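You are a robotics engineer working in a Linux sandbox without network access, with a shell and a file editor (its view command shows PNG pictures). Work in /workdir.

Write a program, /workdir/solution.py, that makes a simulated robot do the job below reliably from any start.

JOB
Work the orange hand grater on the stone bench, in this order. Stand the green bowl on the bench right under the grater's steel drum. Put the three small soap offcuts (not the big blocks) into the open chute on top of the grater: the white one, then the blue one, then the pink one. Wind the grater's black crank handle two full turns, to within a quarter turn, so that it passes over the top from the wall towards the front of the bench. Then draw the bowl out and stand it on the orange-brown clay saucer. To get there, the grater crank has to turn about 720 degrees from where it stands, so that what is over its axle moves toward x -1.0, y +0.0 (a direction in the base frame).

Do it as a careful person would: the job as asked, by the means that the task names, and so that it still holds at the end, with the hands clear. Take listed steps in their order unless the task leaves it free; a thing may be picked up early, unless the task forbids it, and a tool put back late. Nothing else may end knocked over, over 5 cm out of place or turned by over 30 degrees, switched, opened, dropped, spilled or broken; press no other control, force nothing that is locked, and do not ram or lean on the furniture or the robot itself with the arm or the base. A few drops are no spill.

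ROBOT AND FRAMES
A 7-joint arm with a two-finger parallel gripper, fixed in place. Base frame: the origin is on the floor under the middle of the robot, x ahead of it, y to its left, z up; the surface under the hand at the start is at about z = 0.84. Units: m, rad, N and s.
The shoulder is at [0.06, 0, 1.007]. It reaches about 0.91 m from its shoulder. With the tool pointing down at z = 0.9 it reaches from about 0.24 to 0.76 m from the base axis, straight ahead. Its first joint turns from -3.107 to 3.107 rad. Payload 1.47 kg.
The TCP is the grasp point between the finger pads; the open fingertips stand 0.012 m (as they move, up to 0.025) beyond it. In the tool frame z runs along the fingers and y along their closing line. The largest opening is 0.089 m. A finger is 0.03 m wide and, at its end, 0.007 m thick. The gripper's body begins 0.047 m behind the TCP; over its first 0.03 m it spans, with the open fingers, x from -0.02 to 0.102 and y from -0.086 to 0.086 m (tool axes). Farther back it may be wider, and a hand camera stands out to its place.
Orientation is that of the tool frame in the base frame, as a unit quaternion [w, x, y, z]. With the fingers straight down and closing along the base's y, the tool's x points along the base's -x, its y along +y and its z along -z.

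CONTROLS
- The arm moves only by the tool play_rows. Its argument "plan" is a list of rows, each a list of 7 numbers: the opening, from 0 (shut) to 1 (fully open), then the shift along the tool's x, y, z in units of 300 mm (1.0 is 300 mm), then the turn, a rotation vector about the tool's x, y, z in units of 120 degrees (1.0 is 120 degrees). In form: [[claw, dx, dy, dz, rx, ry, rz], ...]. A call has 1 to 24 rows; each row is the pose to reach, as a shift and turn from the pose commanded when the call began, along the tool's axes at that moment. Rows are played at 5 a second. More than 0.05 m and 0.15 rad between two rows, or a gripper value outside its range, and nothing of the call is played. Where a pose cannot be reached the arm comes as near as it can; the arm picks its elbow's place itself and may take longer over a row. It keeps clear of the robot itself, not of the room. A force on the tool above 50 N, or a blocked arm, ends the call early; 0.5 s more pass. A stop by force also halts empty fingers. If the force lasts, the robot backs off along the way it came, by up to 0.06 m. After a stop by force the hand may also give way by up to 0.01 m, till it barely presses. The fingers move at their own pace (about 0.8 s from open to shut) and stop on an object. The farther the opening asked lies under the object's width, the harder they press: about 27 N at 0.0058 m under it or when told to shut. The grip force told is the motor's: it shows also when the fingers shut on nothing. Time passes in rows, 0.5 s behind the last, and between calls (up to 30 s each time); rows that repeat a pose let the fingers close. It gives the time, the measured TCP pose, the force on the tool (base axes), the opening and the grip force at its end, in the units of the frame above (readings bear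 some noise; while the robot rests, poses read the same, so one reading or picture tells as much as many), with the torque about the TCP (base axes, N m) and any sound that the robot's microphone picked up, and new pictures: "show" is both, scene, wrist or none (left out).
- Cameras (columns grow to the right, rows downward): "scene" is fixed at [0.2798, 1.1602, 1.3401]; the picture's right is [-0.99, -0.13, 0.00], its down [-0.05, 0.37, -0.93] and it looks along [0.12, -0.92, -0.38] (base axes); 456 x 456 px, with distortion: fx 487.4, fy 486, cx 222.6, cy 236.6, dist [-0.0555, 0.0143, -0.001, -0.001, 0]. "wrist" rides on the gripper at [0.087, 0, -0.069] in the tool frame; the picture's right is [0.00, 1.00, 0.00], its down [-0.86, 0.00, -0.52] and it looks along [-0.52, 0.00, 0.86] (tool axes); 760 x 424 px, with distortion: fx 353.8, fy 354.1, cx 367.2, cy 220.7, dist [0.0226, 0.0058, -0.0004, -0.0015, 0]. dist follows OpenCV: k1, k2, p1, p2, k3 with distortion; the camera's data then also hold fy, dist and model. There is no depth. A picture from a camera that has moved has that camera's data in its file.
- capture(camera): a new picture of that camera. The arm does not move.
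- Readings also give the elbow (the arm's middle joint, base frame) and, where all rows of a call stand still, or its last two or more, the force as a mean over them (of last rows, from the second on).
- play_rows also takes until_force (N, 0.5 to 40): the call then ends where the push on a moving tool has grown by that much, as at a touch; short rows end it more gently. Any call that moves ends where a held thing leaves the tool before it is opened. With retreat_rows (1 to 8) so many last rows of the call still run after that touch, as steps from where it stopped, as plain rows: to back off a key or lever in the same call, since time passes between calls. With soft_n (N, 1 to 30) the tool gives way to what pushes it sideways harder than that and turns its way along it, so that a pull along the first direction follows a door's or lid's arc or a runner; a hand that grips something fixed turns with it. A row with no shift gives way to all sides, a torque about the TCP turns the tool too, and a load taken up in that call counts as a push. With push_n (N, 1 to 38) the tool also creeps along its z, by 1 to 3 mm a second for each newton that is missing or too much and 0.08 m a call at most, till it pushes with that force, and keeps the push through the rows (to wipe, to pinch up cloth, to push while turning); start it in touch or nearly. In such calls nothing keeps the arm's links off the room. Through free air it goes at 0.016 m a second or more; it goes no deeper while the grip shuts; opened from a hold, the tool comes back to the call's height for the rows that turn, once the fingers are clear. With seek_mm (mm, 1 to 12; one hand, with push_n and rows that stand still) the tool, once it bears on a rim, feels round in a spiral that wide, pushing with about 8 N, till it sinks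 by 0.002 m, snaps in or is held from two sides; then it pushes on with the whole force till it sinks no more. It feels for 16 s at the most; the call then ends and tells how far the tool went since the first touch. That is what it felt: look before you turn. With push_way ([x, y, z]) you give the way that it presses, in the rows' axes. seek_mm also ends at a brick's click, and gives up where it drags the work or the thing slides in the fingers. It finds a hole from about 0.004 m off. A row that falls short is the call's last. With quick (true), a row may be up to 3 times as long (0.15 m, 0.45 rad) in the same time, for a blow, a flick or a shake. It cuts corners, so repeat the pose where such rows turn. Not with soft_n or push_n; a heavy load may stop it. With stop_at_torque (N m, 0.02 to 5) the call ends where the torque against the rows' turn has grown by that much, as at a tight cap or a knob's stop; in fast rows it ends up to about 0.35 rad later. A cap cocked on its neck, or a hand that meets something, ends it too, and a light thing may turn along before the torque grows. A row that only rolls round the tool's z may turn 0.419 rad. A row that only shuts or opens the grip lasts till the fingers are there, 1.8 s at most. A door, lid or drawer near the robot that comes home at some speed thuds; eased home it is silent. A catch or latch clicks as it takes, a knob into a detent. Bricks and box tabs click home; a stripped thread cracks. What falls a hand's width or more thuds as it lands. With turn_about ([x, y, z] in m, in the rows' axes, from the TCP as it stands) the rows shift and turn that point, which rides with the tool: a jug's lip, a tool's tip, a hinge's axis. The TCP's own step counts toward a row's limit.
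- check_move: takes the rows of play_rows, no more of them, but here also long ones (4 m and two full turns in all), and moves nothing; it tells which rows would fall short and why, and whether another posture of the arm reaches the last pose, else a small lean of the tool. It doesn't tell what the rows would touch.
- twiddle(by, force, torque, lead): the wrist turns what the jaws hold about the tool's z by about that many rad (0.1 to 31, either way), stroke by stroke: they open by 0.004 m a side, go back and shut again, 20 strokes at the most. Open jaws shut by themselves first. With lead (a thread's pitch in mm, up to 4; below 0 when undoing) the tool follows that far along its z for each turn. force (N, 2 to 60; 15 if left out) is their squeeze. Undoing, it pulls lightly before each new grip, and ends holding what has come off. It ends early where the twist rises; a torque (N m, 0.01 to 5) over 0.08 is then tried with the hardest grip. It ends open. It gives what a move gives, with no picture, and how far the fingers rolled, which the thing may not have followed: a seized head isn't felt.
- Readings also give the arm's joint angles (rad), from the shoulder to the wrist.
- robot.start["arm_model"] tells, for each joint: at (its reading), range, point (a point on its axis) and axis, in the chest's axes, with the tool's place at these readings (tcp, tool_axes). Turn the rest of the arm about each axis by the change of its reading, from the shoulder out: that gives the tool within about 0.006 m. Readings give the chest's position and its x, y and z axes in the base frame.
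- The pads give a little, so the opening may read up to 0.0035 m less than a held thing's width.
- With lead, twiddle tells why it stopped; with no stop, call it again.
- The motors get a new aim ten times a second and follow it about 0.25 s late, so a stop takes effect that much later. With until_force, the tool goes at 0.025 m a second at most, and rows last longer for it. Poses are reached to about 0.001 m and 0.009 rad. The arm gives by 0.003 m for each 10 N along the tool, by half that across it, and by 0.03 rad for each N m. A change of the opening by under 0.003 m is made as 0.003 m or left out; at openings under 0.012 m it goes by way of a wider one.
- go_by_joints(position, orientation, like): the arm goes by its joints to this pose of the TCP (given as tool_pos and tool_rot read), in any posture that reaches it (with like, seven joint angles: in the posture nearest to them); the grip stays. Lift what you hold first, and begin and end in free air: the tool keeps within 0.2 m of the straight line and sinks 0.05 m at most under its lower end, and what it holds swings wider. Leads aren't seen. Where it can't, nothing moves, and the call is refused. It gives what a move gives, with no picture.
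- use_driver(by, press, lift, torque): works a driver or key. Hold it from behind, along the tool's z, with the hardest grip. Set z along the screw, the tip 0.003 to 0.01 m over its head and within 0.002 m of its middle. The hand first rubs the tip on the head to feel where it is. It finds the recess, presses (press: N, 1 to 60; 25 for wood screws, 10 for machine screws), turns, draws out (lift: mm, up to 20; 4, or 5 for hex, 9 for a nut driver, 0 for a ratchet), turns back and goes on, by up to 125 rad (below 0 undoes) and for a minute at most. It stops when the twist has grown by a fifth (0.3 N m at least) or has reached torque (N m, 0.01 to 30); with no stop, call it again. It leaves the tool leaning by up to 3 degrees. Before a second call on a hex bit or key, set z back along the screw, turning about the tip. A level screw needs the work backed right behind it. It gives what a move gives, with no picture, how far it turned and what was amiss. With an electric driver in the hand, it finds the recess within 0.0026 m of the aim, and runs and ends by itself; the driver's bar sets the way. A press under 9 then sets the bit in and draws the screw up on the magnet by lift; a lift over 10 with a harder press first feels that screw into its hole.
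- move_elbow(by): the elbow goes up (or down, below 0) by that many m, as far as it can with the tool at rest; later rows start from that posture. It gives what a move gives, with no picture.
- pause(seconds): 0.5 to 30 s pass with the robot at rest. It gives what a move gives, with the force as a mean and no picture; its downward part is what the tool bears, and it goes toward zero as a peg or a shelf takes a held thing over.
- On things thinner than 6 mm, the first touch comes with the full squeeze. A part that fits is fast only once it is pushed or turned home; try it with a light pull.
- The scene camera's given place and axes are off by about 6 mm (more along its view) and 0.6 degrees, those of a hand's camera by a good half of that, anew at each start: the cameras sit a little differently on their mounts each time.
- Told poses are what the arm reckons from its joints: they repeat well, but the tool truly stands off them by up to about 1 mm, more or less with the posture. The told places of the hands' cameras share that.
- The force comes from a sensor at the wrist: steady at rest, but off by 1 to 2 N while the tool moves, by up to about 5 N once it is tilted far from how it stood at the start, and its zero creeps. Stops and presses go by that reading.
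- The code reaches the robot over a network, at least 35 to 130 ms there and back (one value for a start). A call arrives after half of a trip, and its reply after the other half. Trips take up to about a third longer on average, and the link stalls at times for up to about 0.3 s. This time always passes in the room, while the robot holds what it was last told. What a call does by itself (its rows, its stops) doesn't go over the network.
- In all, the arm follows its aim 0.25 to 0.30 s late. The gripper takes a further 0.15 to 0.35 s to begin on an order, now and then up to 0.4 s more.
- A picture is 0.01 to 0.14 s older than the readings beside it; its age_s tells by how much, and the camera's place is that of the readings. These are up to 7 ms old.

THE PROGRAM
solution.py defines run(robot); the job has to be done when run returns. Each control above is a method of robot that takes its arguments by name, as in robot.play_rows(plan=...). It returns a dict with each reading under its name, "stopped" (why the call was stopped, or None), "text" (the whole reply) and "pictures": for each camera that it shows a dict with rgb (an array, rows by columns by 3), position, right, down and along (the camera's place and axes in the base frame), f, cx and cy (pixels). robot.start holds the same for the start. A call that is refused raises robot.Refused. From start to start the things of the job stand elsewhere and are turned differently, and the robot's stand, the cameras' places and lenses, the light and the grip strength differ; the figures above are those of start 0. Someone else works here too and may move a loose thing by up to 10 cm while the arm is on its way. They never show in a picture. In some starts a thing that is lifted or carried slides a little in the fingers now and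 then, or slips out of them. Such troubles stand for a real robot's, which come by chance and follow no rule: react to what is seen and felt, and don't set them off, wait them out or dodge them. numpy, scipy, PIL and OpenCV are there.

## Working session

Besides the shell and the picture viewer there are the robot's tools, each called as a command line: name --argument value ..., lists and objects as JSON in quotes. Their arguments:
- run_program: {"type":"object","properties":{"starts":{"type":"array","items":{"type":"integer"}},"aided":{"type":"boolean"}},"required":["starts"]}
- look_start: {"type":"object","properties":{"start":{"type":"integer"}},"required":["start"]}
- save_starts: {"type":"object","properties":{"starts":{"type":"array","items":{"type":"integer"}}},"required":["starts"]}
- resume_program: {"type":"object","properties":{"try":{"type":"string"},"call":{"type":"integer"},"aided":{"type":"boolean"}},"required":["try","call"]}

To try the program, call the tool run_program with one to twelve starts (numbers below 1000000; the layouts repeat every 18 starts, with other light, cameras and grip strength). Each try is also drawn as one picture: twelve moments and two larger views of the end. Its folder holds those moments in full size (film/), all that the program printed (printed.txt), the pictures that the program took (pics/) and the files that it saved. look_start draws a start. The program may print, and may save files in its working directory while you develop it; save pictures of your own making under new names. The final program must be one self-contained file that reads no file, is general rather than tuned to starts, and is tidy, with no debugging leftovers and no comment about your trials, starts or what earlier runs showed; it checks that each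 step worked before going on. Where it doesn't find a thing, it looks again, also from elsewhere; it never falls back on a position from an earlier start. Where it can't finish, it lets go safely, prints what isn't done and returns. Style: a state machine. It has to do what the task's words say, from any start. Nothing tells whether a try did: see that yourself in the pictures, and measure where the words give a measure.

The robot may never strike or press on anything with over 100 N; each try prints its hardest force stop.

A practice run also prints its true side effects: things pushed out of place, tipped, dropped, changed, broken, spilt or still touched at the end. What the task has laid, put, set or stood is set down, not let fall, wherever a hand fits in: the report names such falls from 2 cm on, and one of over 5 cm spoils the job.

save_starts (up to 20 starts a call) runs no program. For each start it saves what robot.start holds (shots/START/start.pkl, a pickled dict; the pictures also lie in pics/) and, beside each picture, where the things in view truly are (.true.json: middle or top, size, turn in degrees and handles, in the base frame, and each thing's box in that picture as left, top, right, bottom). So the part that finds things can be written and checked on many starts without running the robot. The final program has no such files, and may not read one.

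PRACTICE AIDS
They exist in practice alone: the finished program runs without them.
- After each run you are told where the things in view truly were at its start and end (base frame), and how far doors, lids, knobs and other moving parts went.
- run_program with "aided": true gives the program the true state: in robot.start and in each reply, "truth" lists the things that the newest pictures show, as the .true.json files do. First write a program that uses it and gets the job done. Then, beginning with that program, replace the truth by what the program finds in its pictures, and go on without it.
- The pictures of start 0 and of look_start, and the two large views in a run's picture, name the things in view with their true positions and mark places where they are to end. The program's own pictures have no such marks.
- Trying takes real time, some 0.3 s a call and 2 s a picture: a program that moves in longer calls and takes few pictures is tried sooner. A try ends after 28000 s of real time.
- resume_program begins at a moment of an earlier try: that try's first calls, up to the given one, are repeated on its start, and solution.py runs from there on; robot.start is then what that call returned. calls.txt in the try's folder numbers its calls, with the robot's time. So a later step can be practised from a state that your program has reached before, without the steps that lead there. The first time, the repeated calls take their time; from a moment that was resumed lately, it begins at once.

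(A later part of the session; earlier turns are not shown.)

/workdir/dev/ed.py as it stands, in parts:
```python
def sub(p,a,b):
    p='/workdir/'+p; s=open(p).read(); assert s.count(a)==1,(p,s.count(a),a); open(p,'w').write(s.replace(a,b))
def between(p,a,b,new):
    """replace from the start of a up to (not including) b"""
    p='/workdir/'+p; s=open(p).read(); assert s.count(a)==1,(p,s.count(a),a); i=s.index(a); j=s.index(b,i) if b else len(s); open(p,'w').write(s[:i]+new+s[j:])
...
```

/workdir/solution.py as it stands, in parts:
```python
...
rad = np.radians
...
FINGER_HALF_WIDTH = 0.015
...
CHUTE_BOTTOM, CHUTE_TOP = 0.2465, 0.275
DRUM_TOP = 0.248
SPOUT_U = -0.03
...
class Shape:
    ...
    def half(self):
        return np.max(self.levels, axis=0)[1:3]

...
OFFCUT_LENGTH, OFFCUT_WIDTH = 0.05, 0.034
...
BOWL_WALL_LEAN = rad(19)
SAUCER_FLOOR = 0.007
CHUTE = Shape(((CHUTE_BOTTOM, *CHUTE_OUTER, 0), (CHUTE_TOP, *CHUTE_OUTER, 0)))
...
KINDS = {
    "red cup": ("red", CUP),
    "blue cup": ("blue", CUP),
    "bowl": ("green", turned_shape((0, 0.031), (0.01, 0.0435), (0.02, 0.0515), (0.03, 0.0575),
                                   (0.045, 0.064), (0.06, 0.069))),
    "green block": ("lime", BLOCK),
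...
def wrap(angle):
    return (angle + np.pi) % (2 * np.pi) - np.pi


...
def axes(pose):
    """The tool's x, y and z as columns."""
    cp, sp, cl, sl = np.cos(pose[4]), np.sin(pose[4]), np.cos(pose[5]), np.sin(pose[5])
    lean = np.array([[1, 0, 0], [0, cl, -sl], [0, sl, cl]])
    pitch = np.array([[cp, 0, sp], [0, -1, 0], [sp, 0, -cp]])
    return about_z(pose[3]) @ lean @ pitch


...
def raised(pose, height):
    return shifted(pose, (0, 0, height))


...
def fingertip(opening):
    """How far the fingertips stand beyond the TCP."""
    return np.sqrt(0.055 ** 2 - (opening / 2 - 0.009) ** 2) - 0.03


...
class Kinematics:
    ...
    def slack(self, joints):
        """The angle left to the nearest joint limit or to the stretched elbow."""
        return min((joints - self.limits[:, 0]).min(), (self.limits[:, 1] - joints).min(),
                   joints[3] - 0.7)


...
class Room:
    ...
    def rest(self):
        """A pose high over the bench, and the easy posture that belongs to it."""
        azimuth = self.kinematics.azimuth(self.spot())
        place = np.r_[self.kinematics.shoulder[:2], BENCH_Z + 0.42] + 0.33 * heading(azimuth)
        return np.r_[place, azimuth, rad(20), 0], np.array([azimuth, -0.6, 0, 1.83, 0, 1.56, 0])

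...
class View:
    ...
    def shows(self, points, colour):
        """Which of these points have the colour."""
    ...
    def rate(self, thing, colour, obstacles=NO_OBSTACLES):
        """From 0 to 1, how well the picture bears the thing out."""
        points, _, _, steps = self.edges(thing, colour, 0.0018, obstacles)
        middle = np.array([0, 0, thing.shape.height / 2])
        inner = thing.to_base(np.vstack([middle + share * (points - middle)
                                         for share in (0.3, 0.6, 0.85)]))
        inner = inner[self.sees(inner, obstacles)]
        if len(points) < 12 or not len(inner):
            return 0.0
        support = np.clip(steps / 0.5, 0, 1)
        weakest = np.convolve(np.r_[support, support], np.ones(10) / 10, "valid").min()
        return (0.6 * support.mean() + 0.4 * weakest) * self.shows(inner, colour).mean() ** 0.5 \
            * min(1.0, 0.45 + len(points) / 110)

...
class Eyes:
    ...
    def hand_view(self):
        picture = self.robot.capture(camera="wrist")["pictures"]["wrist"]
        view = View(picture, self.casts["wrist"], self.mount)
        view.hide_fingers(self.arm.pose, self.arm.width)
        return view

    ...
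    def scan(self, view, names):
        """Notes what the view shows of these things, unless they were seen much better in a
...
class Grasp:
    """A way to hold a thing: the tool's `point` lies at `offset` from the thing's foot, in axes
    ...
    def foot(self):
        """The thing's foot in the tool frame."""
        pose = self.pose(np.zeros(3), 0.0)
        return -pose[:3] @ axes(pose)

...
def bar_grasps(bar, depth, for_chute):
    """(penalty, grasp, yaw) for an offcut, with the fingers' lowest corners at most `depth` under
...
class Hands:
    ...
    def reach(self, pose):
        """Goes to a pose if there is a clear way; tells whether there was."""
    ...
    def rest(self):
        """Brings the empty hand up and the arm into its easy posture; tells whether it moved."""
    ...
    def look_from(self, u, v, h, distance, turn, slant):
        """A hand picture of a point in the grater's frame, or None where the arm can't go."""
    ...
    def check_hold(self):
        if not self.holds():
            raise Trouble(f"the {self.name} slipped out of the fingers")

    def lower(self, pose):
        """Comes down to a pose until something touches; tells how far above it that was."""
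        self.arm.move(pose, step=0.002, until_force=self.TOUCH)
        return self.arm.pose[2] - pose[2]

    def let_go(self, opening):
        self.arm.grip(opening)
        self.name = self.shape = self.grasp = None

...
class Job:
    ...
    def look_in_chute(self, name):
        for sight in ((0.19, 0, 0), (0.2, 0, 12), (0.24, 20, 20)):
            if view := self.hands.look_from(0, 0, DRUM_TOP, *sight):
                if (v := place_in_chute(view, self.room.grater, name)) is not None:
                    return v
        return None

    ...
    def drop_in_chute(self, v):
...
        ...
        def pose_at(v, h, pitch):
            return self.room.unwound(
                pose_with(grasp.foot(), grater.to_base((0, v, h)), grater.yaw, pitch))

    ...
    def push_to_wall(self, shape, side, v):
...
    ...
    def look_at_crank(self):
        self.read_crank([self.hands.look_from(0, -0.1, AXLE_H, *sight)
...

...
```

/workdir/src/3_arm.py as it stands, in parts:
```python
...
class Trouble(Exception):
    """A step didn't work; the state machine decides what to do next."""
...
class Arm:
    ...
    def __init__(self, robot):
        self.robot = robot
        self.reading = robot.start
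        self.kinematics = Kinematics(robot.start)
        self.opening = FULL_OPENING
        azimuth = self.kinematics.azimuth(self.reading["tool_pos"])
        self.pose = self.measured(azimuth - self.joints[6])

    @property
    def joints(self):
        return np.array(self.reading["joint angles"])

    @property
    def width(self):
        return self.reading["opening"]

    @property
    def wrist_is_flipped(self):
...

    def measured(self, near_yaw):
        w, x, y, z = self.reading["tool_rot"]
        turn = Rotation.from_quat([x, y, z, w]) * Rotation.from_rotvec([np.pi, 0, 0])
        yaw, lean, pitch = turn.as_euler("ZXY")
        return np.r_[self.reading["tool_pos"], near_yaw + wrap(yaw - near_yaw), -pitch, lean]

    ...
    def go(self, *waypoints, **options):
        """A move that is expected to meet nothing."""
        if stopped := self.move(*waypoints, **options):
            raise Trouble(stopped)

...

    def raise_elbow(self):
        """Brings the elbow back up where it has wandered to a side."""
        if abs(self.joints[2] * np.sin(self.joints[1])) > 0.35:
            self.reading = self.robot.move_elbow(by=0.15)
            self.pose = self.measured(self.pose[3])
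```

```bash
cd /workdir && cat src/5_hands.py
```

```text
# ---------------------------------------------------------------------------- handling

@dataclass(frozen=True)
class Grasp:
    """A way to hold a thing: the tool's `point` lies at `offset` from the thing's foot, in axes
    that turn with the hand's yaw, and the thing is turned by `twist` against that yaw."""
    point: tuple
    offset: tuple
    pitch: float
    lean: float
    width: float
    opening: float
    twist: float = 0.0

    def pose(self, foot, yaw):
        return pose_with(self.point, foot + about_z(yaw) @ self.offset, yaw, self.pitch, self.lean)

    def foot(self):
        """The thing's foot in the tool frame."""
        pose = self.pose(np.zeros(3), 0.0)
        return -pose[:3] @ axes(pose)

    def load(self, shape):
        return load_balls(Thing(np.zeros(3), self.twist, shape), self.pose(np.zeros(3), 0.0))


def rim_grasps(grater):
    """(penalty, grasp, yaw) round the bowl's rim; those on the bench's front side are best."""
    for side, turn in itertools.product((1, -1), range(-180, 180, 15)):
        grasp = Grasp((0, 0, 0.003), (0, side * 0.0705, 0.061), 0.0, -side * BOWL_WALL_LEAN,
                      0.006, 0.027)
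        yield 3e-5 * abs(turn), grasp, grater.yaw + side * np.pi / 2 + rad(turn)


def bar_grasps(bar, depth, for_chute):
    """(penalty, grasp, yaw) for an offcut, with the fingers' lowest corners at most `depth` under
    its top. Closing squares it up. For the chute it is held across its width, at a mild pitch."""
    pitches = (22, 12, 30) if for_chute else (22, 12, 0, 30, 42, 55)
    for across, pitch, slant, margin, back in itertools.product(
            (1,) if for_chute else (1, 0), pitches, (0, -18, 18, -32, 32), (0.024, 0.012), (0, 1)):
        width, length = 2 * bar.shape.half[across], 2 * bar.shape.half[1 - across]
        if not across and abs(slant) > 20:
            continue
        penalty = 2e-4 * abs(pitch - 22) + 2e-4 * abs(slant) + 0.3 * (0.024 - margin) \
            + (0 if across else 0.004)
        pitch, slant = rad(pitch), rad(slant)
        grasp = Grasp((-FINGER_HALF_WIDTH, 0, fingertip(width)),
                      (0.016 * np.sin(pitch) - FINGER_HALF_WIDTH * np.cos(pitch), 0,
                       max(0.003, bar.shape.height - depth)), pitch, 0.0, width,
                      width * np.cos(slant) + 0.8 * length * abs(np.sin(slant)) + margin,
                      0.0 if across else np.pi / 2)
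        yield penalty, grasp, bar.yaw - grasp.twist + back * np.pi + slant


@dataclass(frozen=True)
class Visit:
    """Where the hand takes or leaves a thing. The empty hand comes and goes along its fingers;
    with the thing it passes through the poses of `door`, listed from the inside out."""
    grasp: Grasp
    pose: np.ndarray
    door: list


class Hands:
    """Looks for things, picks them up and sets them down."""

    STAND_OFF = 0.09
    LEAST_GAP = 0.002
    TOUCH = 3.0

    def __init__(self, robot):
        self.arm = Arm(robot)
        self.room = Room(self.arm.kinematics)
        self.eyes = Eyes(robot, self.arm, self.room)
        self.on_bench = list(KINDS)
        self.name = self.shape = self.grasp = None

    # Getting about

    def plan(self, pose, obstacles, opening):
        """The room's route from where the arm is, with whatever it holds."""
        if self.grasp is None:
            return self.room.route(self.arm.joints, self.arm.pose, pose, opening, obstacles)
        return self.room.route(self.arm.joints, self.arm.pose, pose, self.grasp.width, obstacles,
                               self.grasp.load(self.shape), self.grasp.foot())

    def reach(self, pose):
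        """Goes to a pose if there is a clear way; tells whether there was."""
        self.arm.raise_elbow()
        pose, obstacles = self.room.unwound(pose), self.room.obstacles()
        gap, waypoints, _ = self.plan(pose, obstacles, self.arm.opening)
        here = self.room.hand_room([self.arm.pose], self.arm.width, obstacles)
        if gap < min(self.LEAST_GAP, here - 0.002):
            return False
        if self.grasp is None:
            self.arm.go(*waypoints)
        else:
            self.arm.go(*waypoints, step=0.025, turn=0.1, pivot=self.grasp.foot())
            self.check_hold()
        return True

    def travel(self, pose):
        if not (self.reach(pose) or self.grasp is None and self.rest() and self.reach(pose)):
            raise Trouble("there is no clear way")

    def rest(self):
        """Brings the empty hand up and the arm into its easy posture; tells whether it moved."""
        pose, joints = self.room.rest()
        if np.abs(self.arm.joints - joints).max() < 0.3:
            return False
        if not self.reach(pose) and self.arm.pose[2] < BENCH_Z + 0.3:
            return False
        if np.abs(self.arm.joints - joints).max() > 0.3:
            self.arm.take_posture(pose, joints)
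        return True

    def set_opening(self, opening):
        if abs(opening - self.arm.opening) > 0.001:
            self.arm.grip(opening)

    # Looking

    def look_from(self, u, v, h, distance, turn, slant):
        """A hand picture of a point in the grater's frame, or None where the arm can't go."""
        grater = self.room.grater
        pose = viewing_pose(grater.to_base((u, v, h)), distance, grater.yaw + rad(turn), rad(slant))
        if not self.reach(pose):
            return None
        if self.grasp is None:
            self.set_opening(FULL_OPENING)
        return self.eyes.hand_view()

    def survey(self, names, least=1):
        """Looks over the bench, from more and more places, until these things are found."""
        places = [(-0.24, 0, 0, 0.54, 0, -6), (-0.19, 0.3, 0, 0.42, 25, 12),
                  (-0.17, -0.27, 0, 0.46, -10, 8), (-0.02, 0, 0, 0.36, 0, 42),
                  (-0.02, 0.13, 0, 0.36, -25, 35), (-0.02, -0.13, 0, 0.36, 25, 35),
                  (-0.02, -0.33, 0, 0.36, -15, 38), (-0.28, 0.05, 0, 0.33, 70, 0),
                  (-0.25, -0.3, 0, 0.33, -70, 0), (-0.15, 0.42, 0, 0.36, 45, 30)]
        things = self.room.things
        for count, place in enumerate(places, 1):
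            if view := self.look_from(*place):
                self.eyes.scan(view, self.on_bench)
            if count >= least and all(name in things and things[name].score > 0.88 - 0.04 * count
                                      for name in names):
                return
        missing = [name for name in names if name not in things]
        self.eyes.tumbled.update(missing)
        if missing:
            raise Trouble(f"the {' and the '.join(missing)} can't be seen")

    def locate(self, name):
        if name not in self.room.things:
            self.survey([name])
        return self.room.things[name]

    def sight(self, name):
        """Finds a thing anew from where the hand is; None if it isn't to be seen from here."""
        known = self.room.things.get(name, self.room.grater)
        view = self.eyes.hand_view()
        thing = self.eyes.find(view, name, known.origin[2] - self.room.grater.origin[2])
        self.room.things.pop(name, None)
        if thing:
            self.room.things[name] = thing
        self.eyes.scan(view, [other for other in self.on_bench if other != name])
        return thing

    # Choosing a grasp

    def doorway(self, pose, grasp, load, obstacles):
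        """The best short way out into the open with a load: (gap, poses)."""
        ways = []
        for lift, out, yaw in itertools.product((0.025, 0.04), (0, 0.06, 0.12),
                                                (self.room.grater.yaw, pose[3])):
            door = [raised(pose, 0.015), shifted(raised(pose, lift), -out * heading(yaw))]
            gap = self.room.hand_room(between(door[0], door, 0.008), grasp.width, obstacles, load)
            open_space = self.room.hand_room(door[1:], grasp.width, obstacles, load)
            ways.append((min(gap, 0.008) + 0.5 * min(open_space, 0.02) - 0.02 * (out + lift),
                         gap, door))
        return max(ways, key=lambda way: way[0])[1:]

    def choose(self, foot, shape, options, obstacles):
        """The best of the (penalty, grasp, yaw) that leaves room and is in reach; or None."""
        rated = []
        for penalty, grasp, yaw in options:
            pose = self.room.unwound(grasp.pose(foot, yaw))
            line = between(backed(pose, self.STAND_OFF), [pose], 0.01)
            gap = self.room.hand_room(line, grasp.opening, obstacles)
            if gap >= self.LEAST_GAP:
                rated.append((penalty - min(gap, 0.015), grasp, pose))
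        for _, grasp, pose in sorted(rated, key=lambda option: option[0])[:60]:
            gap, door = self.doorway(pose, grasp, grasp.load(shape), obstacles)
            if gap <= 0:
                continue
            way = [backed(pose, self.STAND_OFF), pose, *door]
            way = way if self.grasp is None else way[::-1]
            gap, _, joints = self.plan(way[0], obstacles, grasp.opening)
            if gap >= self.LEAST_GAP and \
                    self.room.arm_room(joints, between(way[0], way[1:]), obstacles)[0] > 0.005:
                return Visit(grasp, pose, door)
        return None

    def choose_grasp(self, name, grasps, extra=(), without=()):
        """A visit that takes a thing, if need be from the easy posture; or None."""
        thing = self.locate(name)
        case = thing.origin, thing.shape, list(grasps(thing)), \
            self.room.obstacles([name, *without], extra)
        return self.choose(*case) or (self.choose(*case) if self.rest() else None)

    # Taking and leaving

    def pick(self, name, grasps):
        """Takes a thing by one of `grasps(thing)`, after a last look from close by."""
        if self.arm.wrist_is_flipped:
            self.rest()
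        for _ in range(5):
            thing = self.locate(name)
            visit = self.choose_grasp(name, grasps)
            if visit is None:
                raise OutOfReach(name)
            grasp = visit.grasp
            if grasp.opening < self.arm.opening:
                self.set_opening(grasp.opening)
            self.travel(backed(visit.pose, self.STAND_OFF))
            self.set_opening(grasp.opening)
            seen = self.sight(name)
            if seen is None or seen.shape != thing.shape:
                continue
            turn = 0.0 if seen.shape.is_round else wrap(2 * (seen.yaw - thing.yaw)) / 2
            pose = grasp.pose(seen.origin, visit.pose[3] + turn)
            if seen.distance_to(thing.origin) < 0.012 and abs(turn) < rad(12) and \
                    self.room.hand_room([pose], grasp.opening, self.room.obstacles([name])) > 0:
                break
        else:
            raise Trouble(f"the {name} isn't where it was seen")

        self.arm.go(backed(pose, 0.045))
        self.arm.go(pose, step=0.004, until_force=2 * self.TOUCH)
        self.arm.grip(0.0)
        del self.room.things[name]
        if abs(self.arm.width - grasp.width) > 0.0035:
            self.arm.grip(grasp.opening)
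            raise Trouble(f"the fingers didn't close on the {name} as they should")
        self.name, self.shape, self.grasp = name, seen.shape, grasp
        self.on_bench.remove(name)
        self.arm.go(*(step + pose - visit.pose for step in visit.door), step=0.012)
        self.check_hold()

    def holds(self):
        return self.grasp is not None and self.arm.width > self.grasp.width - 0.0035

    def check_hold(self):
        if not self.holds():
            raise Trouble(f"the {self.name} slipped out of the fingers")

    def lower(self, pose):
        """Comes down to a pose until something touches; tells how far above it that was."""
        self.arm.move(pose, step=0.002, until_force=self.TOUCH)
        return self.arm.pose[2] - pose[2]

    def let_go(self, opening):
        self.arm.grip(opening)
        self.name = self.shape = self.grasp = None

    def note_on_bench(self, name):
        self.on_bench = [kind for kind in KINDS if kind == name or kind in self.on_bench]

    def note_lost(self, name):
        """It lies somewhere on the bench, maybe on another face."""
        self.note_on_bench(name)
        self.eyes.tumbled.add(name)

    def visit_for(self, foot, without=()):
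        """How to set the held thing down at a place, with as little turning as will do."""
        options = [(2e-5 * abs(turn), self.grasp, self.arm.pose[3] + rad(turn))
                   for turn in range(-180, 180, 15)]
        return self.choose(foot, self.shape, options, self.room.obstacles(without))

    def set_down(self, visit):
        """Sets the held thing down from the outer end of a visit's door, and backs off."""
        name, shape, grasp = self.name, self.shape, self.grasp
        self.arm.go(visit.door[0], step=0.005, until_force=2 * self.TOUCH)
        self.lower(raised(visit.pose, -0.012))
        self.check_hold()
        foot = visit.pose[:3] + axes(visit.pose) @ grasp.foot()
        self.let_go(grasp.opening)
        self.note_on_bench(name)
        self.room.things[name] = Thing(foot, visit.pose[3] + grasp.twist, shape)
        self.arm.go(backed(self.arm.pose, 0.03), step=0.01)
        self.arm.go(backed(visit.pose, self.STAND_OFF))

    def put_aside(self):
        """Sets the held thing down on a free part of the bench, away from the grater."""
        grater = self.room.grater
        bowl_in_place = Thing(self.room.spot(), 0.0, KINDS["bowl"][1])
        places = grater.to_base([(u, v, 0) for u in np.arange(-0.31, -0.16, 0.02)
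                                 for v in np.arange(-0.24, 0.4, 0.02)])
        space = gaps(self.room.obstacles(extra=[bowl_in_place]), places + (0, 0, 0.03)) \
            - self.shape.half[0]
        to_shoulder = np.linalg.norm(places[:, :2] - self.arm.kinematics.shoulder[:2], axis=1)
        merit = np.minimum(space, 0.075) + 0.3 * np.minimum(to_shoulder, 0.4) \
            - 0.05 * np.linalg.norm(places - self.arm.pose[:3], axis=1)
        for foot in places[np.argsort(-merit)][:40:4]:
            if visit := self.visit_for(foot):
                self.travel(visit.door[-1])
                self.set_down(visit)
                return
        raise Trouble(f"there is no free place for the {self.name}")

    def get_clear(self):
        """After a trouble: sets down what is held and draws the hand back."""
        if self.grasp is not None:
            self.arm.grip(0.0)
            if self.holds():
                self.arm.move(raised(self.arm.pose, 0.012), step=0.004, until_force=self.TOUCH)
                self.put_aside()
                return
            self.note_lost(self.name)
            self.let_go(self.grasp.opening)
        if self.arm.opening < self.arm.width - 0.002:
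            self.arm.grip(self.arm.width + 0.012)
        obstacles = self.room.obstacles()
        ways = [backed(self.arm.pose, 0.08), raised(self.arm.pose, 0.08)]
        if self.room.grater is not None:
            ways.append(shifted(raised(self.arm.pose, 0.03), -0.08 * heading(self.room.grater.yaw)))
        way = max(ways, key=lambda pose: min(0.005, self.room.hand_room(
            between(self.arm.pose, [pose], 0.01)[1:], self.arm.width, obstacles)))
        self.arm.move(way, step=0.005, until_force=4 * self.TOUCH)
```

```bash
cd /workdir && cat src/6_job.py dev/tail.py dev/ed.py dev/lg.sh dev/build.sh
```

```text
# ---------------------------------------------------------------------------- the job

class Job:
    """The state machine. Each state does one step, checks it and returns the next state; after
    a trouble the hand gets clear and the same state runs again."""

    MOST_RUNS = 10
    STROKE = rad(36)
    CHUTE_PITCHES = (22, 27, 32, 37)

    def __init__(self, robot):
        self.robot = robot
        self.hands = Hands(robot)
        self.arm, self.room, self.eyes = self.hands.arm, self.hands.room, self.hands.eyes
        self.in_chute = []
        self.crank_goal = None
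        self.to_do = ["the bowl under the drum", *(f"the {name} into the chute" for name in OFFCUTS),
                      "two turns of the crank", "the bowl onto the saucer"]

    def run(self):
        state, troubled, runs = self.find_grater, False, Counter()
        while state:
            runs[state] += 1
            if runs[state] > self.MOST_RUNS:
                state = None if state == self.give_up else self.give_up
                continue
            try:
                if troubled:
                    self.hands.get_clear()
                state, troubled = state(), False
            except (Trouble, self.robot.Refused) as trouble:
                print(f"{state.__name__}: {trouble}")
                troubled = True
        print("Not done: " + "; ".join(self.to_do) if self.to_do else "The job is done.")

    def tick(self, step):
        if step in self.to_do:
            self.to_do.remove(step)

    def find_grater(self):
        shoulder = self.arm.kinematics.shoulder
        self.room.grater = None
        scene = self.eyes.scene_view()
        guess = spot_grater([scene, self.eyes.hand_view()], shoulder)
        for azimuth in (self.arm.kinematics.azimuth(guess.origin), *rad([0, -45, -90, 45, 90])):
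            target = np.r_[shoulder[:2], BENCH_Z + CHUTE_TOP] + 0.62 * heading(azimuth)
            if not self.hands.reach(viewing_pose(target, 0.42, azimuth, rad(42))):
                continue
            views = [self.eyes.hand_view()]
            for evidence in (views + [scene], views):
                grater, _ = measure_grater(views, spot_grater(evidence, shoulder))
                if grater.score > 0.6:
                    self.room.grater = grater
                    return self.inspect_grater
        raise Trouble("the grater can't be seen")

    def inspect_grater(self):
        views = [self.hands.look_from(0, 0, CHUTE_TOP, *sight)
                 for sight in ((0.38, 0, 38), (0.27, 50, 22), (0.23, 0, 8), (0.27, -40, 25))]
        views = [view for view in views if view]
        if len(views) < 2:
            raise Trouble("the chute can't be seen from enough sides")
        grater, mount = measure_grater(views, self.room.grater)
        if grater.score < 0.45:
            raise Trouble("the chute's outline doesn't fit")
        self.room.grater, self.eyes.mount = grater, mount
        self.read_crank(views)
        self.crank_goal = self.room.crank_angle + 4 * np.pi
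        for view in views:
            self.eyes.scan(view, KINDS)
        return self.survey

    def survey(self):
        self.hands.survey(["bowl", "saucer", *OFFCUTS], least=3)
        return self.make_room

    def make_room(self):
        """Moves offcuts that lie where the bowl goes, or that it would shut in."""
        bowl = Thing(self.room.spot(), 0.0, KINDS["bowl"][1])
        for name in OFFCUTS[len(self.in_chute):]:
            if self.hands.locate(name).distance_to(bowl.origin) < 0.105 or \
                    not self.hands.choose_grasp(name, self.chute_grasps(name), [bowl], ["bowl"]):
                self.shift_offcut(name)
        return self.place_bowl

    def shift_offcut(self, name):
        try:
            self.hands.pick(name, lambda offcut: bar_grasps(offcut, 0.02, for_chute=False))
        except OutOfReach:
            if self.hands.locate("bowl").distance_to(self.room.things[name].origin) > 0.2:
                raise
            self.pick_bowl()
            self.hands.put_aside()
            raise
        self.hands.put_aside()

    def pick_bowl(self):
        self.hands.pick("bowl", lambda bowl: rim_grasps(self.room.grater))

    def bowl_is_placed(self, tolerance):
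        bowl = self.hands.sight("bowl") or self.hands.locate("bowl")
        return bowl.distance_to(self.room.spot()) < tolerance

    def place_bowl(self):
        if self.hands.locate("bowl").distance_to(self.room.spot()) > 0.008:
            self.pick_bowl()
            visit = self.hands.visit_for(self.room.spot())
            if visit is None:
                raise Trouble("there is no room for the bowl under the drum")
            self.hands.travel(visit.door[-1])
            self.hands.set_down(visit)
            if not self.bowl_is_placed(0.01):
                raise Trouble("the bowl isn't right under the drum")
        self.tick("the bowl under the drum")
        return self.feed if len(self.in_chute) < len(OFFCUTS) else self.check_bowl

    @staticmethod
    def chute_grasps(name):
        """The last offcut is held high, so that the fingers stay above its neighbours."""
        depth = 0.013 if name == OFFCUTS[-1] else 0.016
        return lambda offcut: bar_grasps(offcut, depth, for_chute=True)

    def next_offcut(self):
        """Its name and its side: the first two go against the chute's side walls, to leave room
        for the last one between them."""
        return OFFCUTS[len(self.in_chute)], (1, -1, 0)[len(self.in_chute)]

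    def feed(self):
        name, side = self.next_offcut()
        if name not in self.room.things and self.look_in_chute(name) is not None:
            return self.settle
        try:
            self.hands.pick(name, self.chute_grasps(name))
        except OutOfReach:
            return self.make_room
        self.drop_in_chute(0.015 * side)
        return self.settle

    def look_in_chute(self, name):
        for sight in ((0.19, 0, 0), (0.2, 0, 12), (0.24, 20, 20)):
            if view := self.hands.look_from(0, 0, DRUM_TOP, *sight):
                if (v := place_in_chute(view, self.room.grater, name)) is not None:
                    return v
        return None

    def settle(self):
        """Sees that the offcut lies in the chute, and pushes it to its side."""
        name, side = self.next_offcut()
        for _ in range(3):
            v = self.look_in_chute(name)
            if v is None:
                self.hands.note_lost(name)
                return self.feed
            if not side or self.push_to_wall(KINDS[name][1], side, v):
                break
        self.hands.on_bench = [kind for kind in self.hands.on_bench if kind != name]
        self.in_chute.append(KINDS[name][1])
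        self.tick(f"the {name} into the chute")
        return self.feed if len(self.in_chute) < len(OFFCUTS) else self.check_bowl

    def drop_in_chute(self, v):
        """Lays the held offcut on the drum and lifts the hand out."""
        hands, grater, grasp = self.hands, self.room.grater, self.hands.grasp

        def pose_at(v, h, pitch):
            return self.room.unwound(
                pose_with(grasp.foot(), grater.to_base((0, v, h)), grater.yaw, pitch))

        # The way in leads from a side, so that an offcut that slips misses the bowl.
        flank = np.copysign(0.13, grater.to_local(self.arm.pose[:3])[1])
        over = CHUTE_TOP + 0.02
        obstacles = self.room.obstacles()
        for side, pitch in itertools.product((flank, -flank), rad(self.CHUTE_PITCHES)):
            gate, above = pose_at(side, over, pitch), pose_at(v, over, pitch)
            gap, _, joints = hands.plan(gate, obstacles, grasp.width)
            way = between(gate, [above, pose_at(0.05, over, pitch), pose_at(-0.05, over, pitch)])
            if min(gap, self.room.hand_room(way, grasp.width, obstacles),
                   self.room.arm_room(joints, way, obstacles)[0]) > 0.008:
                break
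        else:
            raise Trouble("the chute is out of reach")
        hands.travel(gate)
        self.arm.go(above, step=0.02)
        hands.check_hold()

        floor = DRUM_TOP - 0.004
        if len(self.in_chute) == 2:
            floor = DRUM_TOP + max(shape.height for shape in self.in_chute) + 0.002 \
                - grasp.offset[2]
        for shift in (0, 0.003, -0.003):
            self.arm.go(pose_at(v + shift, over - 0.008, pitch), step=0.004, until_force=hands.TOUCH)
            short = hands.lower(pose_at(v + shift, floor, pitch))
            hands.check_hold()
            if floor + short < DRUM_TOP + 0.0155:
                break
            self.arm.go(pose_at(v + shift, over - 0.008, pitch))
        else:
            self.arm.go(above)
            raise Trouble(f"the {hands.name} doesn't go into the chute")
        hands.let_go(grasp.width + 0.006)
        self.arm.go(raised(self.arm.pose, over + 0.005 - floor - short), step=0.01)

    def push_to_wall(self, shape, side, v):
        """Slides the offcut along the drum with one finger, while the other passes outside the
        wall; tells whether the finger was stopped one offcut's width from that wall."""
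        hands, grater = self.hands, self.room.grater

        def pad_at(v, h):
            corner = (-FINGER_HALF_WIDTH, side * FULL_OPENING / 2, fingertip(FULL_OPENING))
            return self.room.unwound(
                pose_with(corner, grater.to_base((-0.008, side * v, h)), grater.yaw, pitch))

        start = max(-0.026, side * v - OFFCUT_WIDTH / 2 - 0.009)
        end = CHUTE_INNER[1] - OFFCUT_WIDTH
        low = DRUM_TOP + shape.height - 0.011
        for pitch in rad(self.CHUTE_PITCHES):
            if hands.reach(pad_at(start, CHUTE_TOP + 0.012)):
                break
        else:
            raise Trouble("the chute is out of reach")
        home = False
        if hands.lower(pad_at(start, low)) < 0.004:
            touched = self.arm.move(pad_at(end + 0.005, low), step=0.0015, until_force=hands.TOUCH)
            home = touched and np.linalg.norm((self.arm.pose - pad_at(end, low))[:2]) < 0.004
            self.arm.go(shifted(self.arm.pose, -side * 0.003 * heading(grater.yaw + np.pi / 2)))
        self.arm.go(raised(self.arm.pose, 0.04), step=0.015)
        return home

    def check_bowl(self):
        """Before winding: the bowl still stands under the drum."""
        self.hands.look_from(SPOUT_U, 0, 0.03, 0.42, 0, 27)
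        return self.wind if self.bowl_is_placed(0.012) else self.place_bowl

    def read_crank(self, views):
        angle = measure_crank([view for view in views if view], self.room) if any(views) else None
        if angle is None:
            raise Trouble("the crank's handle can't be seen")
        self.room.crank_angle += wrap(angle - self.room.crank_angle)

    def look_at_crank(self):
        self.read_crank([self.hands.look_from(0, -0.1, AXLE_H, *sight)
                         for sight in ((0.32, 0, 12), (0.33, 10, 32))])

    def crank_pose(self, angle, v, lean):
        """The hand leans away from the hub, with its closing line across the handle."""
        return self.room.unwound(pose_with((0, 0, 0.004), self.room.on_handle(angle, v),
                                           self.room.grater.yaw - np.pi / 2, rad(-20), lean))

    def off_crank(self, pose):
        """Where the fingers are clear of the handle, straight away from its axis."""
        along = heading(self.room.grater.yaw + np.pi / 2)
        way = -np.cross(along, np.cross(axes(pose)[:, 2], along))
        return shifted(pose, 0.055 * way / np.linalg.norm(way))

    def plan_stroke(self, angle, turn, joints):
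        """The poses of one stroke, in which the hand turns along with the crank."""
        obstacles = self.room.obstacles(["handle"])
        strokes = []
        for v, lean in itertools.product((-0.115, -0.125), (17, 8, 26)):
            poses = [self.crank_pose(angle + step, v, rad(lean) + step)
                     for step in np.linspace(0, turn, 7)]
            room = min(self.room.hand_room(poses, HANDLE_WIDTH + 0.012, obstacles),
                       self.room.arm_room(joints, between(self.arm.pose, poses), obstacles)[0])
            strokes.append((min(room, 0.012) - 1e-4 * abs(lean - 17), poses))
        room, poses = max(strokes, key=lambda stroke: stroke[0])
        if room < 0:
            raise Trouble("there is no room for the hand at the crank")
        return poses

    def wind(self):
        """Turns the crank stroke by stroke, letting the handle go between them."""
        self.look_at_crank()
        if abs(self.crank_goal - self.room.crank_angle) < rad(12):
            self.tick("two turns of the crank")
            return self.serve
        self.hands.set_opening(HANDLE_WIDTH + 0.024)
        self.hands.travel(self.off_crank(self.crank_pose(self.room.crank_angle, -0.115, rad(17))))
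        angles = np.linspace(self.room.crank_angle, self.crank_goal, 1 + int(np.ceil(
            abs(self.crank_goal - self.room.crank_angle) / self.STROKE - 0.1)))
        for count, (angle, following) in enumerate(zip(angles, angles[1:])):
            poses = self.plan_stroke(angle, following - angle, self.arm.joints)
            if count:
                self.arm.go(poses[0], pivot=np.array([0, 0, 0.004]))
            else:
                self.arm.go(poses[0], step=0.005, until_force=8)
            self.arm.grip(0.0)
            if abs(self.arm.width - HANDLE_WIDTH) > 0.005:
                raise Trouble("the fingers missed the crank's handle")
            self.arm.go(*poses[1:], loaded=True, until_force=40)
            self.room.crank_angle = following
            self.arm.grip(HANDLE_WIDTH + 0.012)
        self.arm.go(self.off_crank(self.arm.pose), step=0.015)
        return self.wind

    def serve(self):
        hands = self.hands
        hands.locate("saucer")
        self.pick_bowl()
        for _ in range(4):
            saucer = self.room.things["saucer"]
            visit = hands.visit_for(saucer.to_base((0, 0, SAUCER_FLOOR)), without=["saucer"])
            if visit is None:
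                raise Trouble("there is no room for the bowl on the saucer")
            hands.travel(raised(visit.door[-1], 0.005))
            shift = self.find_saucer_with_bowl_in_hand().origin - saucer.origin
            if np.linalg.norm(shift) < 0.012:
                break
        else:
            raise Trouble("the saucer doesn't stay in its place")
        hands.travel(shifted(visit.door[-1], shift))
        hands.set_down(Visit(visit.grasp, shifted(visit.pose, shift),
                             [shifted(pose, shift) for pose in visit.door]))
        return self.check_saucer

    def find_saucer_with_bowl_in_hand(self):
        """Where the bowl hides the saucer, it is carried a little to each side in turn."""
        pose = self.arm.pose
        for shift in (np.zeros(3), *(0.1 * heading(pose[3] + rad(way)) for way in (180, 90, -90, 0))):
            if shift.any() and not self.hands.reach(shifted(pose, shift)):
                continue
            foot = self.arm.pose[:3] + axes(self.arm.pose) @ self.hands.grasp.foot()
            if saucer := self.eyes.find_saucer(self.eyes.hand_view(), foot):
                return saucer
        del self.room.things["saucer"]
        raise Trouble("the saucer isn't where it was seen")

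    def check_saucer(self):
        bowl = self.hands.sight("bowl") or self.hands.locate("bowl")
        saucer = self.eyes.find_saucer(self.eyes.hand_view(), bowl.origin)
        if saucer is None or saucer.distance_to(bowl.origin) > 0.012:
            return self.serve
        self.tick("the bowl onto the saucer")
        return self.withdraw

    def withdraw(self):
        self.hands.travel(self.room.rest()[0])
        return None

    def give_up(self):
        """Leaves nothing in the hand."""
        self.hands.get_clear()
        return None


def run(robot):
    Job(robot).run()


# ---- dev logging (not part of the final program)
import time as _time
_log = open('log.txt', 'w')
def L(*a):
    print(*a, file=_log, flush=True)
np.set_printoptions(precision=3, suppress=True, linewidth=200)
_J = {}
def _loc(p):
    g = _J['job'].room.grater
    if g is None: return np.round(p, 3)
    return np.r_[g.to_local(p[:3]), np.degrees([p[3] - g.yaw, p[4], p[5]]).round()] if len(p) == 6 else g.to_local(p)
def _truth(r):
    out = {}
    for t in r.get('truth', []) or []:
        n = t['name']
        if n == 'soap offcut': n = {0.016: 'white', 0.019: 'blue', 0.022: 'pink'}.get(round(min(t['size']), 3), 'x') + ' offcut'
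        n = {'grating bowl': 'bowl', 'drip dish': 'saucer'}.get(n, n)
        out[n] = t
    return out
class Spy:
    def __init__(self, robot):
        self.r = robot; self.Refused = robot.Refused; self.start = robot.start; self.n = 0; self.truth = _truth(robot.start); self.fresh = {}
    def __getattr__(self, name):
        f = getattr(self.r, name)
        def call(**k):
            r = f(**k); self.n += 1
            if name == 'capture':
                self.fresh = _truth(r); self.truth.update(self.fresh)
                L(f'#{self.n} capture', k['camera'], ' '.join(f"{n.split()[0]}{_loc(np.array(t['centre']))}t{t.get('tilt')}" for n, t in self.fresh.items() if n in KINDS), 'crank', self.fresh.get('grater crank', {}).get('now'))
            elif name != 'play_rows': L(f'#{self.n}', name, k, np.array(r.get('joint angles')), r['stopped'])
            return r
        return call
_play = Arm.play
def play(self, poses, loaded=False, **o):
    st = _play(self, poses, loaded, **o); r = self.reading
    L(f"#{self.robot.n} t{r['t']:.0f} n{len(poses)} {_loc(self.measured(poses[-1][3]))} w{r['opening']:.4f} F{np.array(r['ft_force']).round(1)} q{np.array(r['joint angles']).round(2)}", o.get('until_force', ''), (st or '')[:70], r['text'][r['text'].find('sound'):][:80].split('\n')[0] if 'sound' in r['text'] else '')
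    return st
Arm.play = play
_find = Eyes.find
def find(self, view, name, *a, **k):
    t = _find(self, view, name, *a, **k); tr = self.robot.fresh.get(name)
    if t and (name in OFFCUTS or name in ('bowl', 'saucer')):
        L('   see', name, _loc(t.origin), f'yaw {np.degrees(wrap(2*(t.yaw-self.room.grater.yaw))/2):.0f} s{t.score:.2f} h{t.shape.height}', '' if not tr else f"err {1000*t.distance_to(np.array(tr['centre'])):.1f}")
    return t
Eyes.find = find
def _wrap(cls, name):
    f = getattr(cls, name)
    def g(self, *a, **k):
        L('==', name, *[x for x in a if isinstance(x, (str, float, int))]); t = _time.time()
        try: r = f(self, *a, **k)
        except Exception as e:
            L('!!', name, repr(e)); raise
        if isinstance(r, Visit): L('   visit', _loc(r.pose), 'open', round(r.grasp.opening, 3), 'door', _loc(r.door[-1])[:3], f'{_time.time()-t:.1f}s')
        if isinstance(r, Thing): L('   ->', _loc(r.origin), round(r.score, 2))
        if name in ('look_in_chute', 'push_to_wall'): L('   v', r)
        if name == 'inspect_grater': L('   mount', *self.eyes.mount.round(5)); L('   graterat', *self.room.grater.origin.round(4), round(self.room.grater.yaw, 4))
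        if name in ('read_crank',): L('   crank', np.degrees(self.room.crank_angle).round(1))
        if name in ('inspect_grater', 'find_grater') and 'grater bowl spot' in self.robot.truth:
            sp = self.robot.truth['grater bowl spot']; L('   grater err', 1000 * (self.room.grater.to_local(sp['top']) - (SPOUT_U, 0, 0)), np.degrees(wrap(self.room.grater.yaw - rad(sp['yaw'] - 90))).round(2), self.room.grater.score)
        return r
    g.__name__ = name; setattr(cls, name, g)
for _n in list(vars(Job)):
    if _n not in ('run', 'tick', 'crank_pose', 'off_crank', 'next_offcut', 'chute_grasps', 'plan_stroke') and not _n.startswith('_') and callable(vars(Job)[_n]): _wrap(Job, _n)
_wrap(Eyes, 'find_saucer')
for _n in ('rest', 'survey', 'choose', 'pick', 'set_down', 'put_aside', 'get_clear', 'travel'): _wrap(Hands, _n)
def run(robot):
    job = _J['job'] = Job(Spy(robot)); job.run()
def sub(p,a,b):
    p='/workdir/'+p; s=open(p).read(); assert s.count(a)==1,(p,s.count(a),a); open(p,'w').write(s.replace(a,b))
def between(p,a,b,new):
    """replace from the start of a up to (not including) b"""
    p='/workdir/'+p; s=open(p).read(); assert s.count(a)==1,(p,s.count(a),a); i=s.index(a); j=s.index(b,i) if b else len(s); open(p,'w').write(s[:i]+new+s[j:])
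G,P,A,V,H,J=['src/'+n+'.py' for n in ('1_geometry','2_planning','3_arm','4_vision','5_hands','6_job')]; T='dev/tail.py'
#!/bin/bash
# lg.sh run from to : compact log
sed -n "$2,$3p" /workdir/runs/$1/log.txt | sed 's/ q\[[^]]*\]//; s/  */ /g; s/stopped in row \([0-9]*\): /STOP\1 /; s/the force on the tool changed.*/touch/' | awk '/capture/{ if (ENVIRON["CAP"]) print; next} {print}' | cut -c1-${W:-170}
#!/bin/bash
cd /workdir
if [ "$1" = final ]; then cat src/*.py > solution.py; else cat src/*.py dev/tail.py > solution.py; fi
python -c "import ast;ast.parse(open('solution.py').read())"
```

```bash
cd /workdir && cat > /tmp/e1.py <<'EOF'
exec(open('/workdir/dev/ed.py').read())
sub(G,"SAUCER_FLOOR = 0.007","SAUCER_FLOOR = 0.004")
sub(G,"""(0, 0.031), (0.01, 0.0435), (0.02, 0.0515), (0.03, 0.0575),
                                   (0.045, 0.064), (0.06, 0.069))),""","""(0, 0.031), (0.01, 0.0445), (0.02, 0.0535), (0.03, 0.06),
                                   (0.045, 0.066), (0.0595, 0.0695))),""")
sub(P,'''"""The angle left to the nearest joint limit or to the stretched elbow."""
        return min((joints - self.limits[:, 0]).min(), (self.limits[:, 1] - joints).min(),
                   joints[3] - 0.7)''','''"""The angle left to the nearest joint limit, or to a stretched or folded elbow."""
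        return min((joints - self.limits[:, 0]).min(), (self.limits[:, 1] - joints).min(),
                   joints[3] - 0.7, 3.0 - joints[3])''')
between(A,"\n    def raise_elbow(self):",None,"")
between(A,"    @property\n    def wrist_is_flipped","    def measured","")
sub(H,"        self.arm.raise_elbow()\n","")
sub(V,"""        if len(points) < 12 or not len(inner):
            return 0.0
""","""        if len(points) < 12:
            return 0.0
        coloured = (self.shows(inner, colour).sum() + 4) / (len(inner) + 4)
""")
sub(V,"""        return (0.6 * support.mean() + 0.4 * weakest) * self.shows(inner, colour).mean() ** 0.5 \\
            * min(1.0, 0.45 + len(points) / 110)""","""        return (0.6 * support.mean() + 0.4 * weakest) * coloured ** 0.5 \\
            * min(1.0, 0.45 + len(points) / 110)""")
between(H,"def bar_grasps(","@dataclass(frozen=True)\nclass Visit",'''def bar_grasps(bar, grater, depth, for_chute):
    """(penalty, grasp, yaw) for an offcut, with the fingers' lowest corners at most `depth` under
    its top. Closing squares it up. Upright fingers hold it best, with their whole width; for the
    chute only these will do, across its width and a little off its middle."""
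    pitches, ahead = ((0,), 0.004) if for_chute else ((0, 12, 22, 32, 42, 55), 0.0)
    for across, pitch, slant, margin, back in itertools.product(
            (1,) if for_chute else (1, 0), pitches, (0, -18, 18, -32, 32), (0.024, 0.012), (0, 1)):
        width, length = 2 * bar.shape.half[across], 2 * bar.shape.half[1 - across]
        if not across and abs(slant) > 20:
            continue
        penalty = 3e-4 * pitch + 2e-4 * abs(slant) + 0.3 * (0.024 - margin) + 0.004 * (1 - across)
        pitch, slant = rad(pitch), rad(slant)
        grasp = Grasp((-FINGER_HALF_WIDTH, 0, fingertip(width)),
                      (ahead + 0.016 * np.sin(pitch) - FINGER_HALF_WIDTH * np.cos(pitch), 0,
                       max(0.003, bar.shape.height - depth)), pitch, 0.0, width,
                      width * np.cos(slant) + 0.8 * length * abs(np.sin(slant)) + margin,
                      0.0 if across else np.pi / 2)
        yaw = bar.yaw - grasp.twist + back * np.pi + slant
        yield penalty + 0.001 * abs(wrap(yaw - grater.yaw)), grasp, yaw


''')
sub(H,"""        if self.arm.wrist_is_flipped:
            self.rest()
        for _ in range(5):""","""        self.rest()
        self.eyes.scan(self.eyes.hand_view(), self.on_bench)
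        for _ in range(5):""")
sub(J,"MOST_RUNS = 10","MOST_RUNS = 20")
sub(J,"CHUTE_PITCHES = (22, 27, 32, 37)","CHUTE_PITCHES = (10, 15, 20, 25, 30, 37)")
sub(J,"lambda offcut: bar_grasps(offcut, 0.02, for_chute=False))","lambda bar: bar_grasps(bar, self.room.grater, 0.02, False))")
sub(J,"""    @staticmethod
    def chute_grasps(name):""","""    def chute_grasps(self, name):""")
sub(J,"return lambda offcut: bar_grasps(offcut, depth, for_chute=True)","return lambda bar: bar_grasps(bar, self.room.grater, depth, True)")
sub(J,"self.drop_in_chute(0.015 * side)","self.drop_in_chute(0.017 * side)")
between(J,"        floor = DRUM_TOP - 0.004\n","    def push_to_wall",'''        # The offcut goes in tilted, near end first. Between two others it can come down only
        # until the fingers' corners are just over these.
        if len(self.in_chute) < 2:
            floor, leeway = DRUM_TOP - 0.004, 0.012 + OFFCUT_LENGTH / 2 * np.sin(pitch)
        else:
            corner = axes(above) @ (grasp.point - grasp.foot())
            floor = DRUM_TOP + max(shape.height for shape in self.in_chute) + 0.001 - corner[2]
            leeway = 0.004
        for shift in (0, 0.003, -0.003):
            self.arm.go(pose_at(v + shift, over - 0.006, pitch), step=0.004,
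                        until_force=hands.TOUCH)
            short = hands.lower(pose_at(v + shift, floor, pitch))
            hands.check_hold()
            if short < leeway:
                break
            self.arm.go(pose_at(v + shift, over - 0.006, pitch))
        else:
            self.arm.go(above)
            raise Trouble(f"the {hands.name} doesn't go into the chute")
        hands.let_go(grasp.width + 0.006)
        self.arm.go(raised(self.arm.pose, over + 0.005 - floor - short), step=0.01)

''')
sub(J,"over = CHUTE_TOP + 0.02","over = CHUTE_TOP + 0.027")
sub(J,"""        for _ in range(3):
            v = self.look_in_chute(name)""","""        for margin in (0.007, 0.004, 0.012):
            v = self.look_in_chute(name)""")
sub(J,"self.push_to_wall(KINDS[name][1], side, v):","self.push_to_wall(KINDS[name][1], side, side * v - margin):")
sub(J,"def push_to_wall(self, shape, side, v):","def push_to_wall(self, shape, side, middle):")
sub(J,"start = max(-0.026, side * v - OFFCUT_WIDTH / 2 - 0.009)","start = max(-0.006 if self.in_chute else -0.026, middle - OFFCUT_WIDTH / 2)")
sub(J,"""        for pitch in rad(self.CHUTE_PITCHES):
            if hands.reach(pad_at""","""        for pitch in rad(self.CHUTE_PITCHES[2:]):
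            if hands.reach(pad_at""")
sub(J,"""        self.look_at_crank()
        if abs""","""        self.hands.rest()
        self.look_at_crank()
        if abs""")
sub(J,"""        self.hands.look_from(SPOUT_U, 0, 0.03, 0.42, 0, 27)""","""        self.hands.rest()
        self.hands.look_from(SPOUT_U, 0, 0.03, 0.42, 0, 27)""")
between(H,"        places = [(-0.24, 0, 0, 0.54, 0, -6)","        things = self.room.things",'''        places = [(-0.24, 0, 0, 0.54, 0, -6), (-0.19, 0.3, 0, 0.42, 25, 12),
                  (-0.17, -0.27, 0, 0.46, -10, 8), (-0.02, 0, 0, 0.36, 0, 32),
                  (-0.12, 0.15, 0, 0.42, 0, -8), (-0.12, -0.2, 0, 0.42, 0, -8),
                  (0.02, 0.13, 0, 0.36, -25, 32), (0.02, -0.13, 0, 0.36, 25, 32),
                  (0.02, -0.33, 0, 0.36, -15, 36), (-0.28, 0.05, 0, 0.33, 70, 0),
                  (-0.25, -0.3, 0, 0.33, -70, 0), (-0.15, 0.45, 0, 0.4, 45, 10),
                  (0.02, 0, 0, 0.34, 0, 42)]
''')
sub(H,"""        for count, place in enumerate(places, 1):
            if view""","""        self.rest()
        for count, place in enumerate(places, 1):
            if view""")
sub(H,"0.88 - 0.04 * count","0.88 - 0.03 * count")
EOF
python /tmp/e1.py && dev/build.sh && grep -n "wrist_is_flipped\|raise_elbow" solution.py; tail -12 src/3_arm.py; cat dev/off.py; ls runs dev
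```

```text
        if stopped := self.move(*waypoints, **options):
            raise Trouble(stopped)

    def grip(self, opening):
        closing, self.opening = opening < self.opening, opening
        self.play([self.pose] * 2, loaded=closing)

    def take_posture(self, pose, joints):
        x, y, z, w = Rotation.from_matrix(axes(pose)).as_quat().tolist()
        self.reading = self.robot.go_by_joints(position=pose[:3].tolist(), orientation=[w, x, y, z],
                                               like=joints.tolist())
        self.pose = self.measured(pose[3])
import sys,pickle,glob,time; sys.path.insert(0,'/workdir/dev')
from truth import start_truth
for f in sorted(glob.glob('/workdir/src/*.py')): exec(compile(open(f).read(),f,'exec'))
np.set_printoptions(precision=3,suppress=True,linewidth=190)
def layout(s):
    d=pickle.load(open(f'/workdir/shots/{s}/start.pkl','rb')); T=start_truth(s); K=Kinematics(d); R=Room(K)
    R.grater=Place(T['G'][:3],T['G'][3])
    for n,k in (('bowl','grating bowl'),('saucer','drip dish'),('white offcut','white'),('blue offcut','blue'),('pink offcut','pink')):
        R.things[n]=Thing(np.r_[T[k]['centre'][:2],0.84],rad(T[k]['yaw']),KINDS[n][1])
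    R.things['red cup']=Thing(R.grater.to_base((-0.31,-0.31,0)),0,CUP); R.things['blue cup']=Thing(R.grater.to_base((-0.29,-0.42,0)),0,CUP)
    return d,K,R
dev:
base.py
build.sh
cal.py
cam.py
collect.py
data.py
easy.txt
ed.py
ex1.py
ex2.py
ex3.py
ex4.py
ex5.py
lg.sh
mont.py
mot.py
o.png
off.py
runlib.py
show.py
t_bowl.py
t_bowl2.py
t_chute.py
t_crank.py
t_prof.py
t_reach.py
t_rest.py
t_sau.py
t_things.py
t_white.py
tail.py
truth.py

runs:
002_start1
003_start0
004_start0
005_start18
005_start19
005_start20
005_start21
005_start22
005_start23
005_start24
005_start25
005_start26
006_start0
007_start0
008_start0
009_start0
010_start0
010_start1
010_start2
010_start3
011_start21
011_start3
012_start21
012_start3
```

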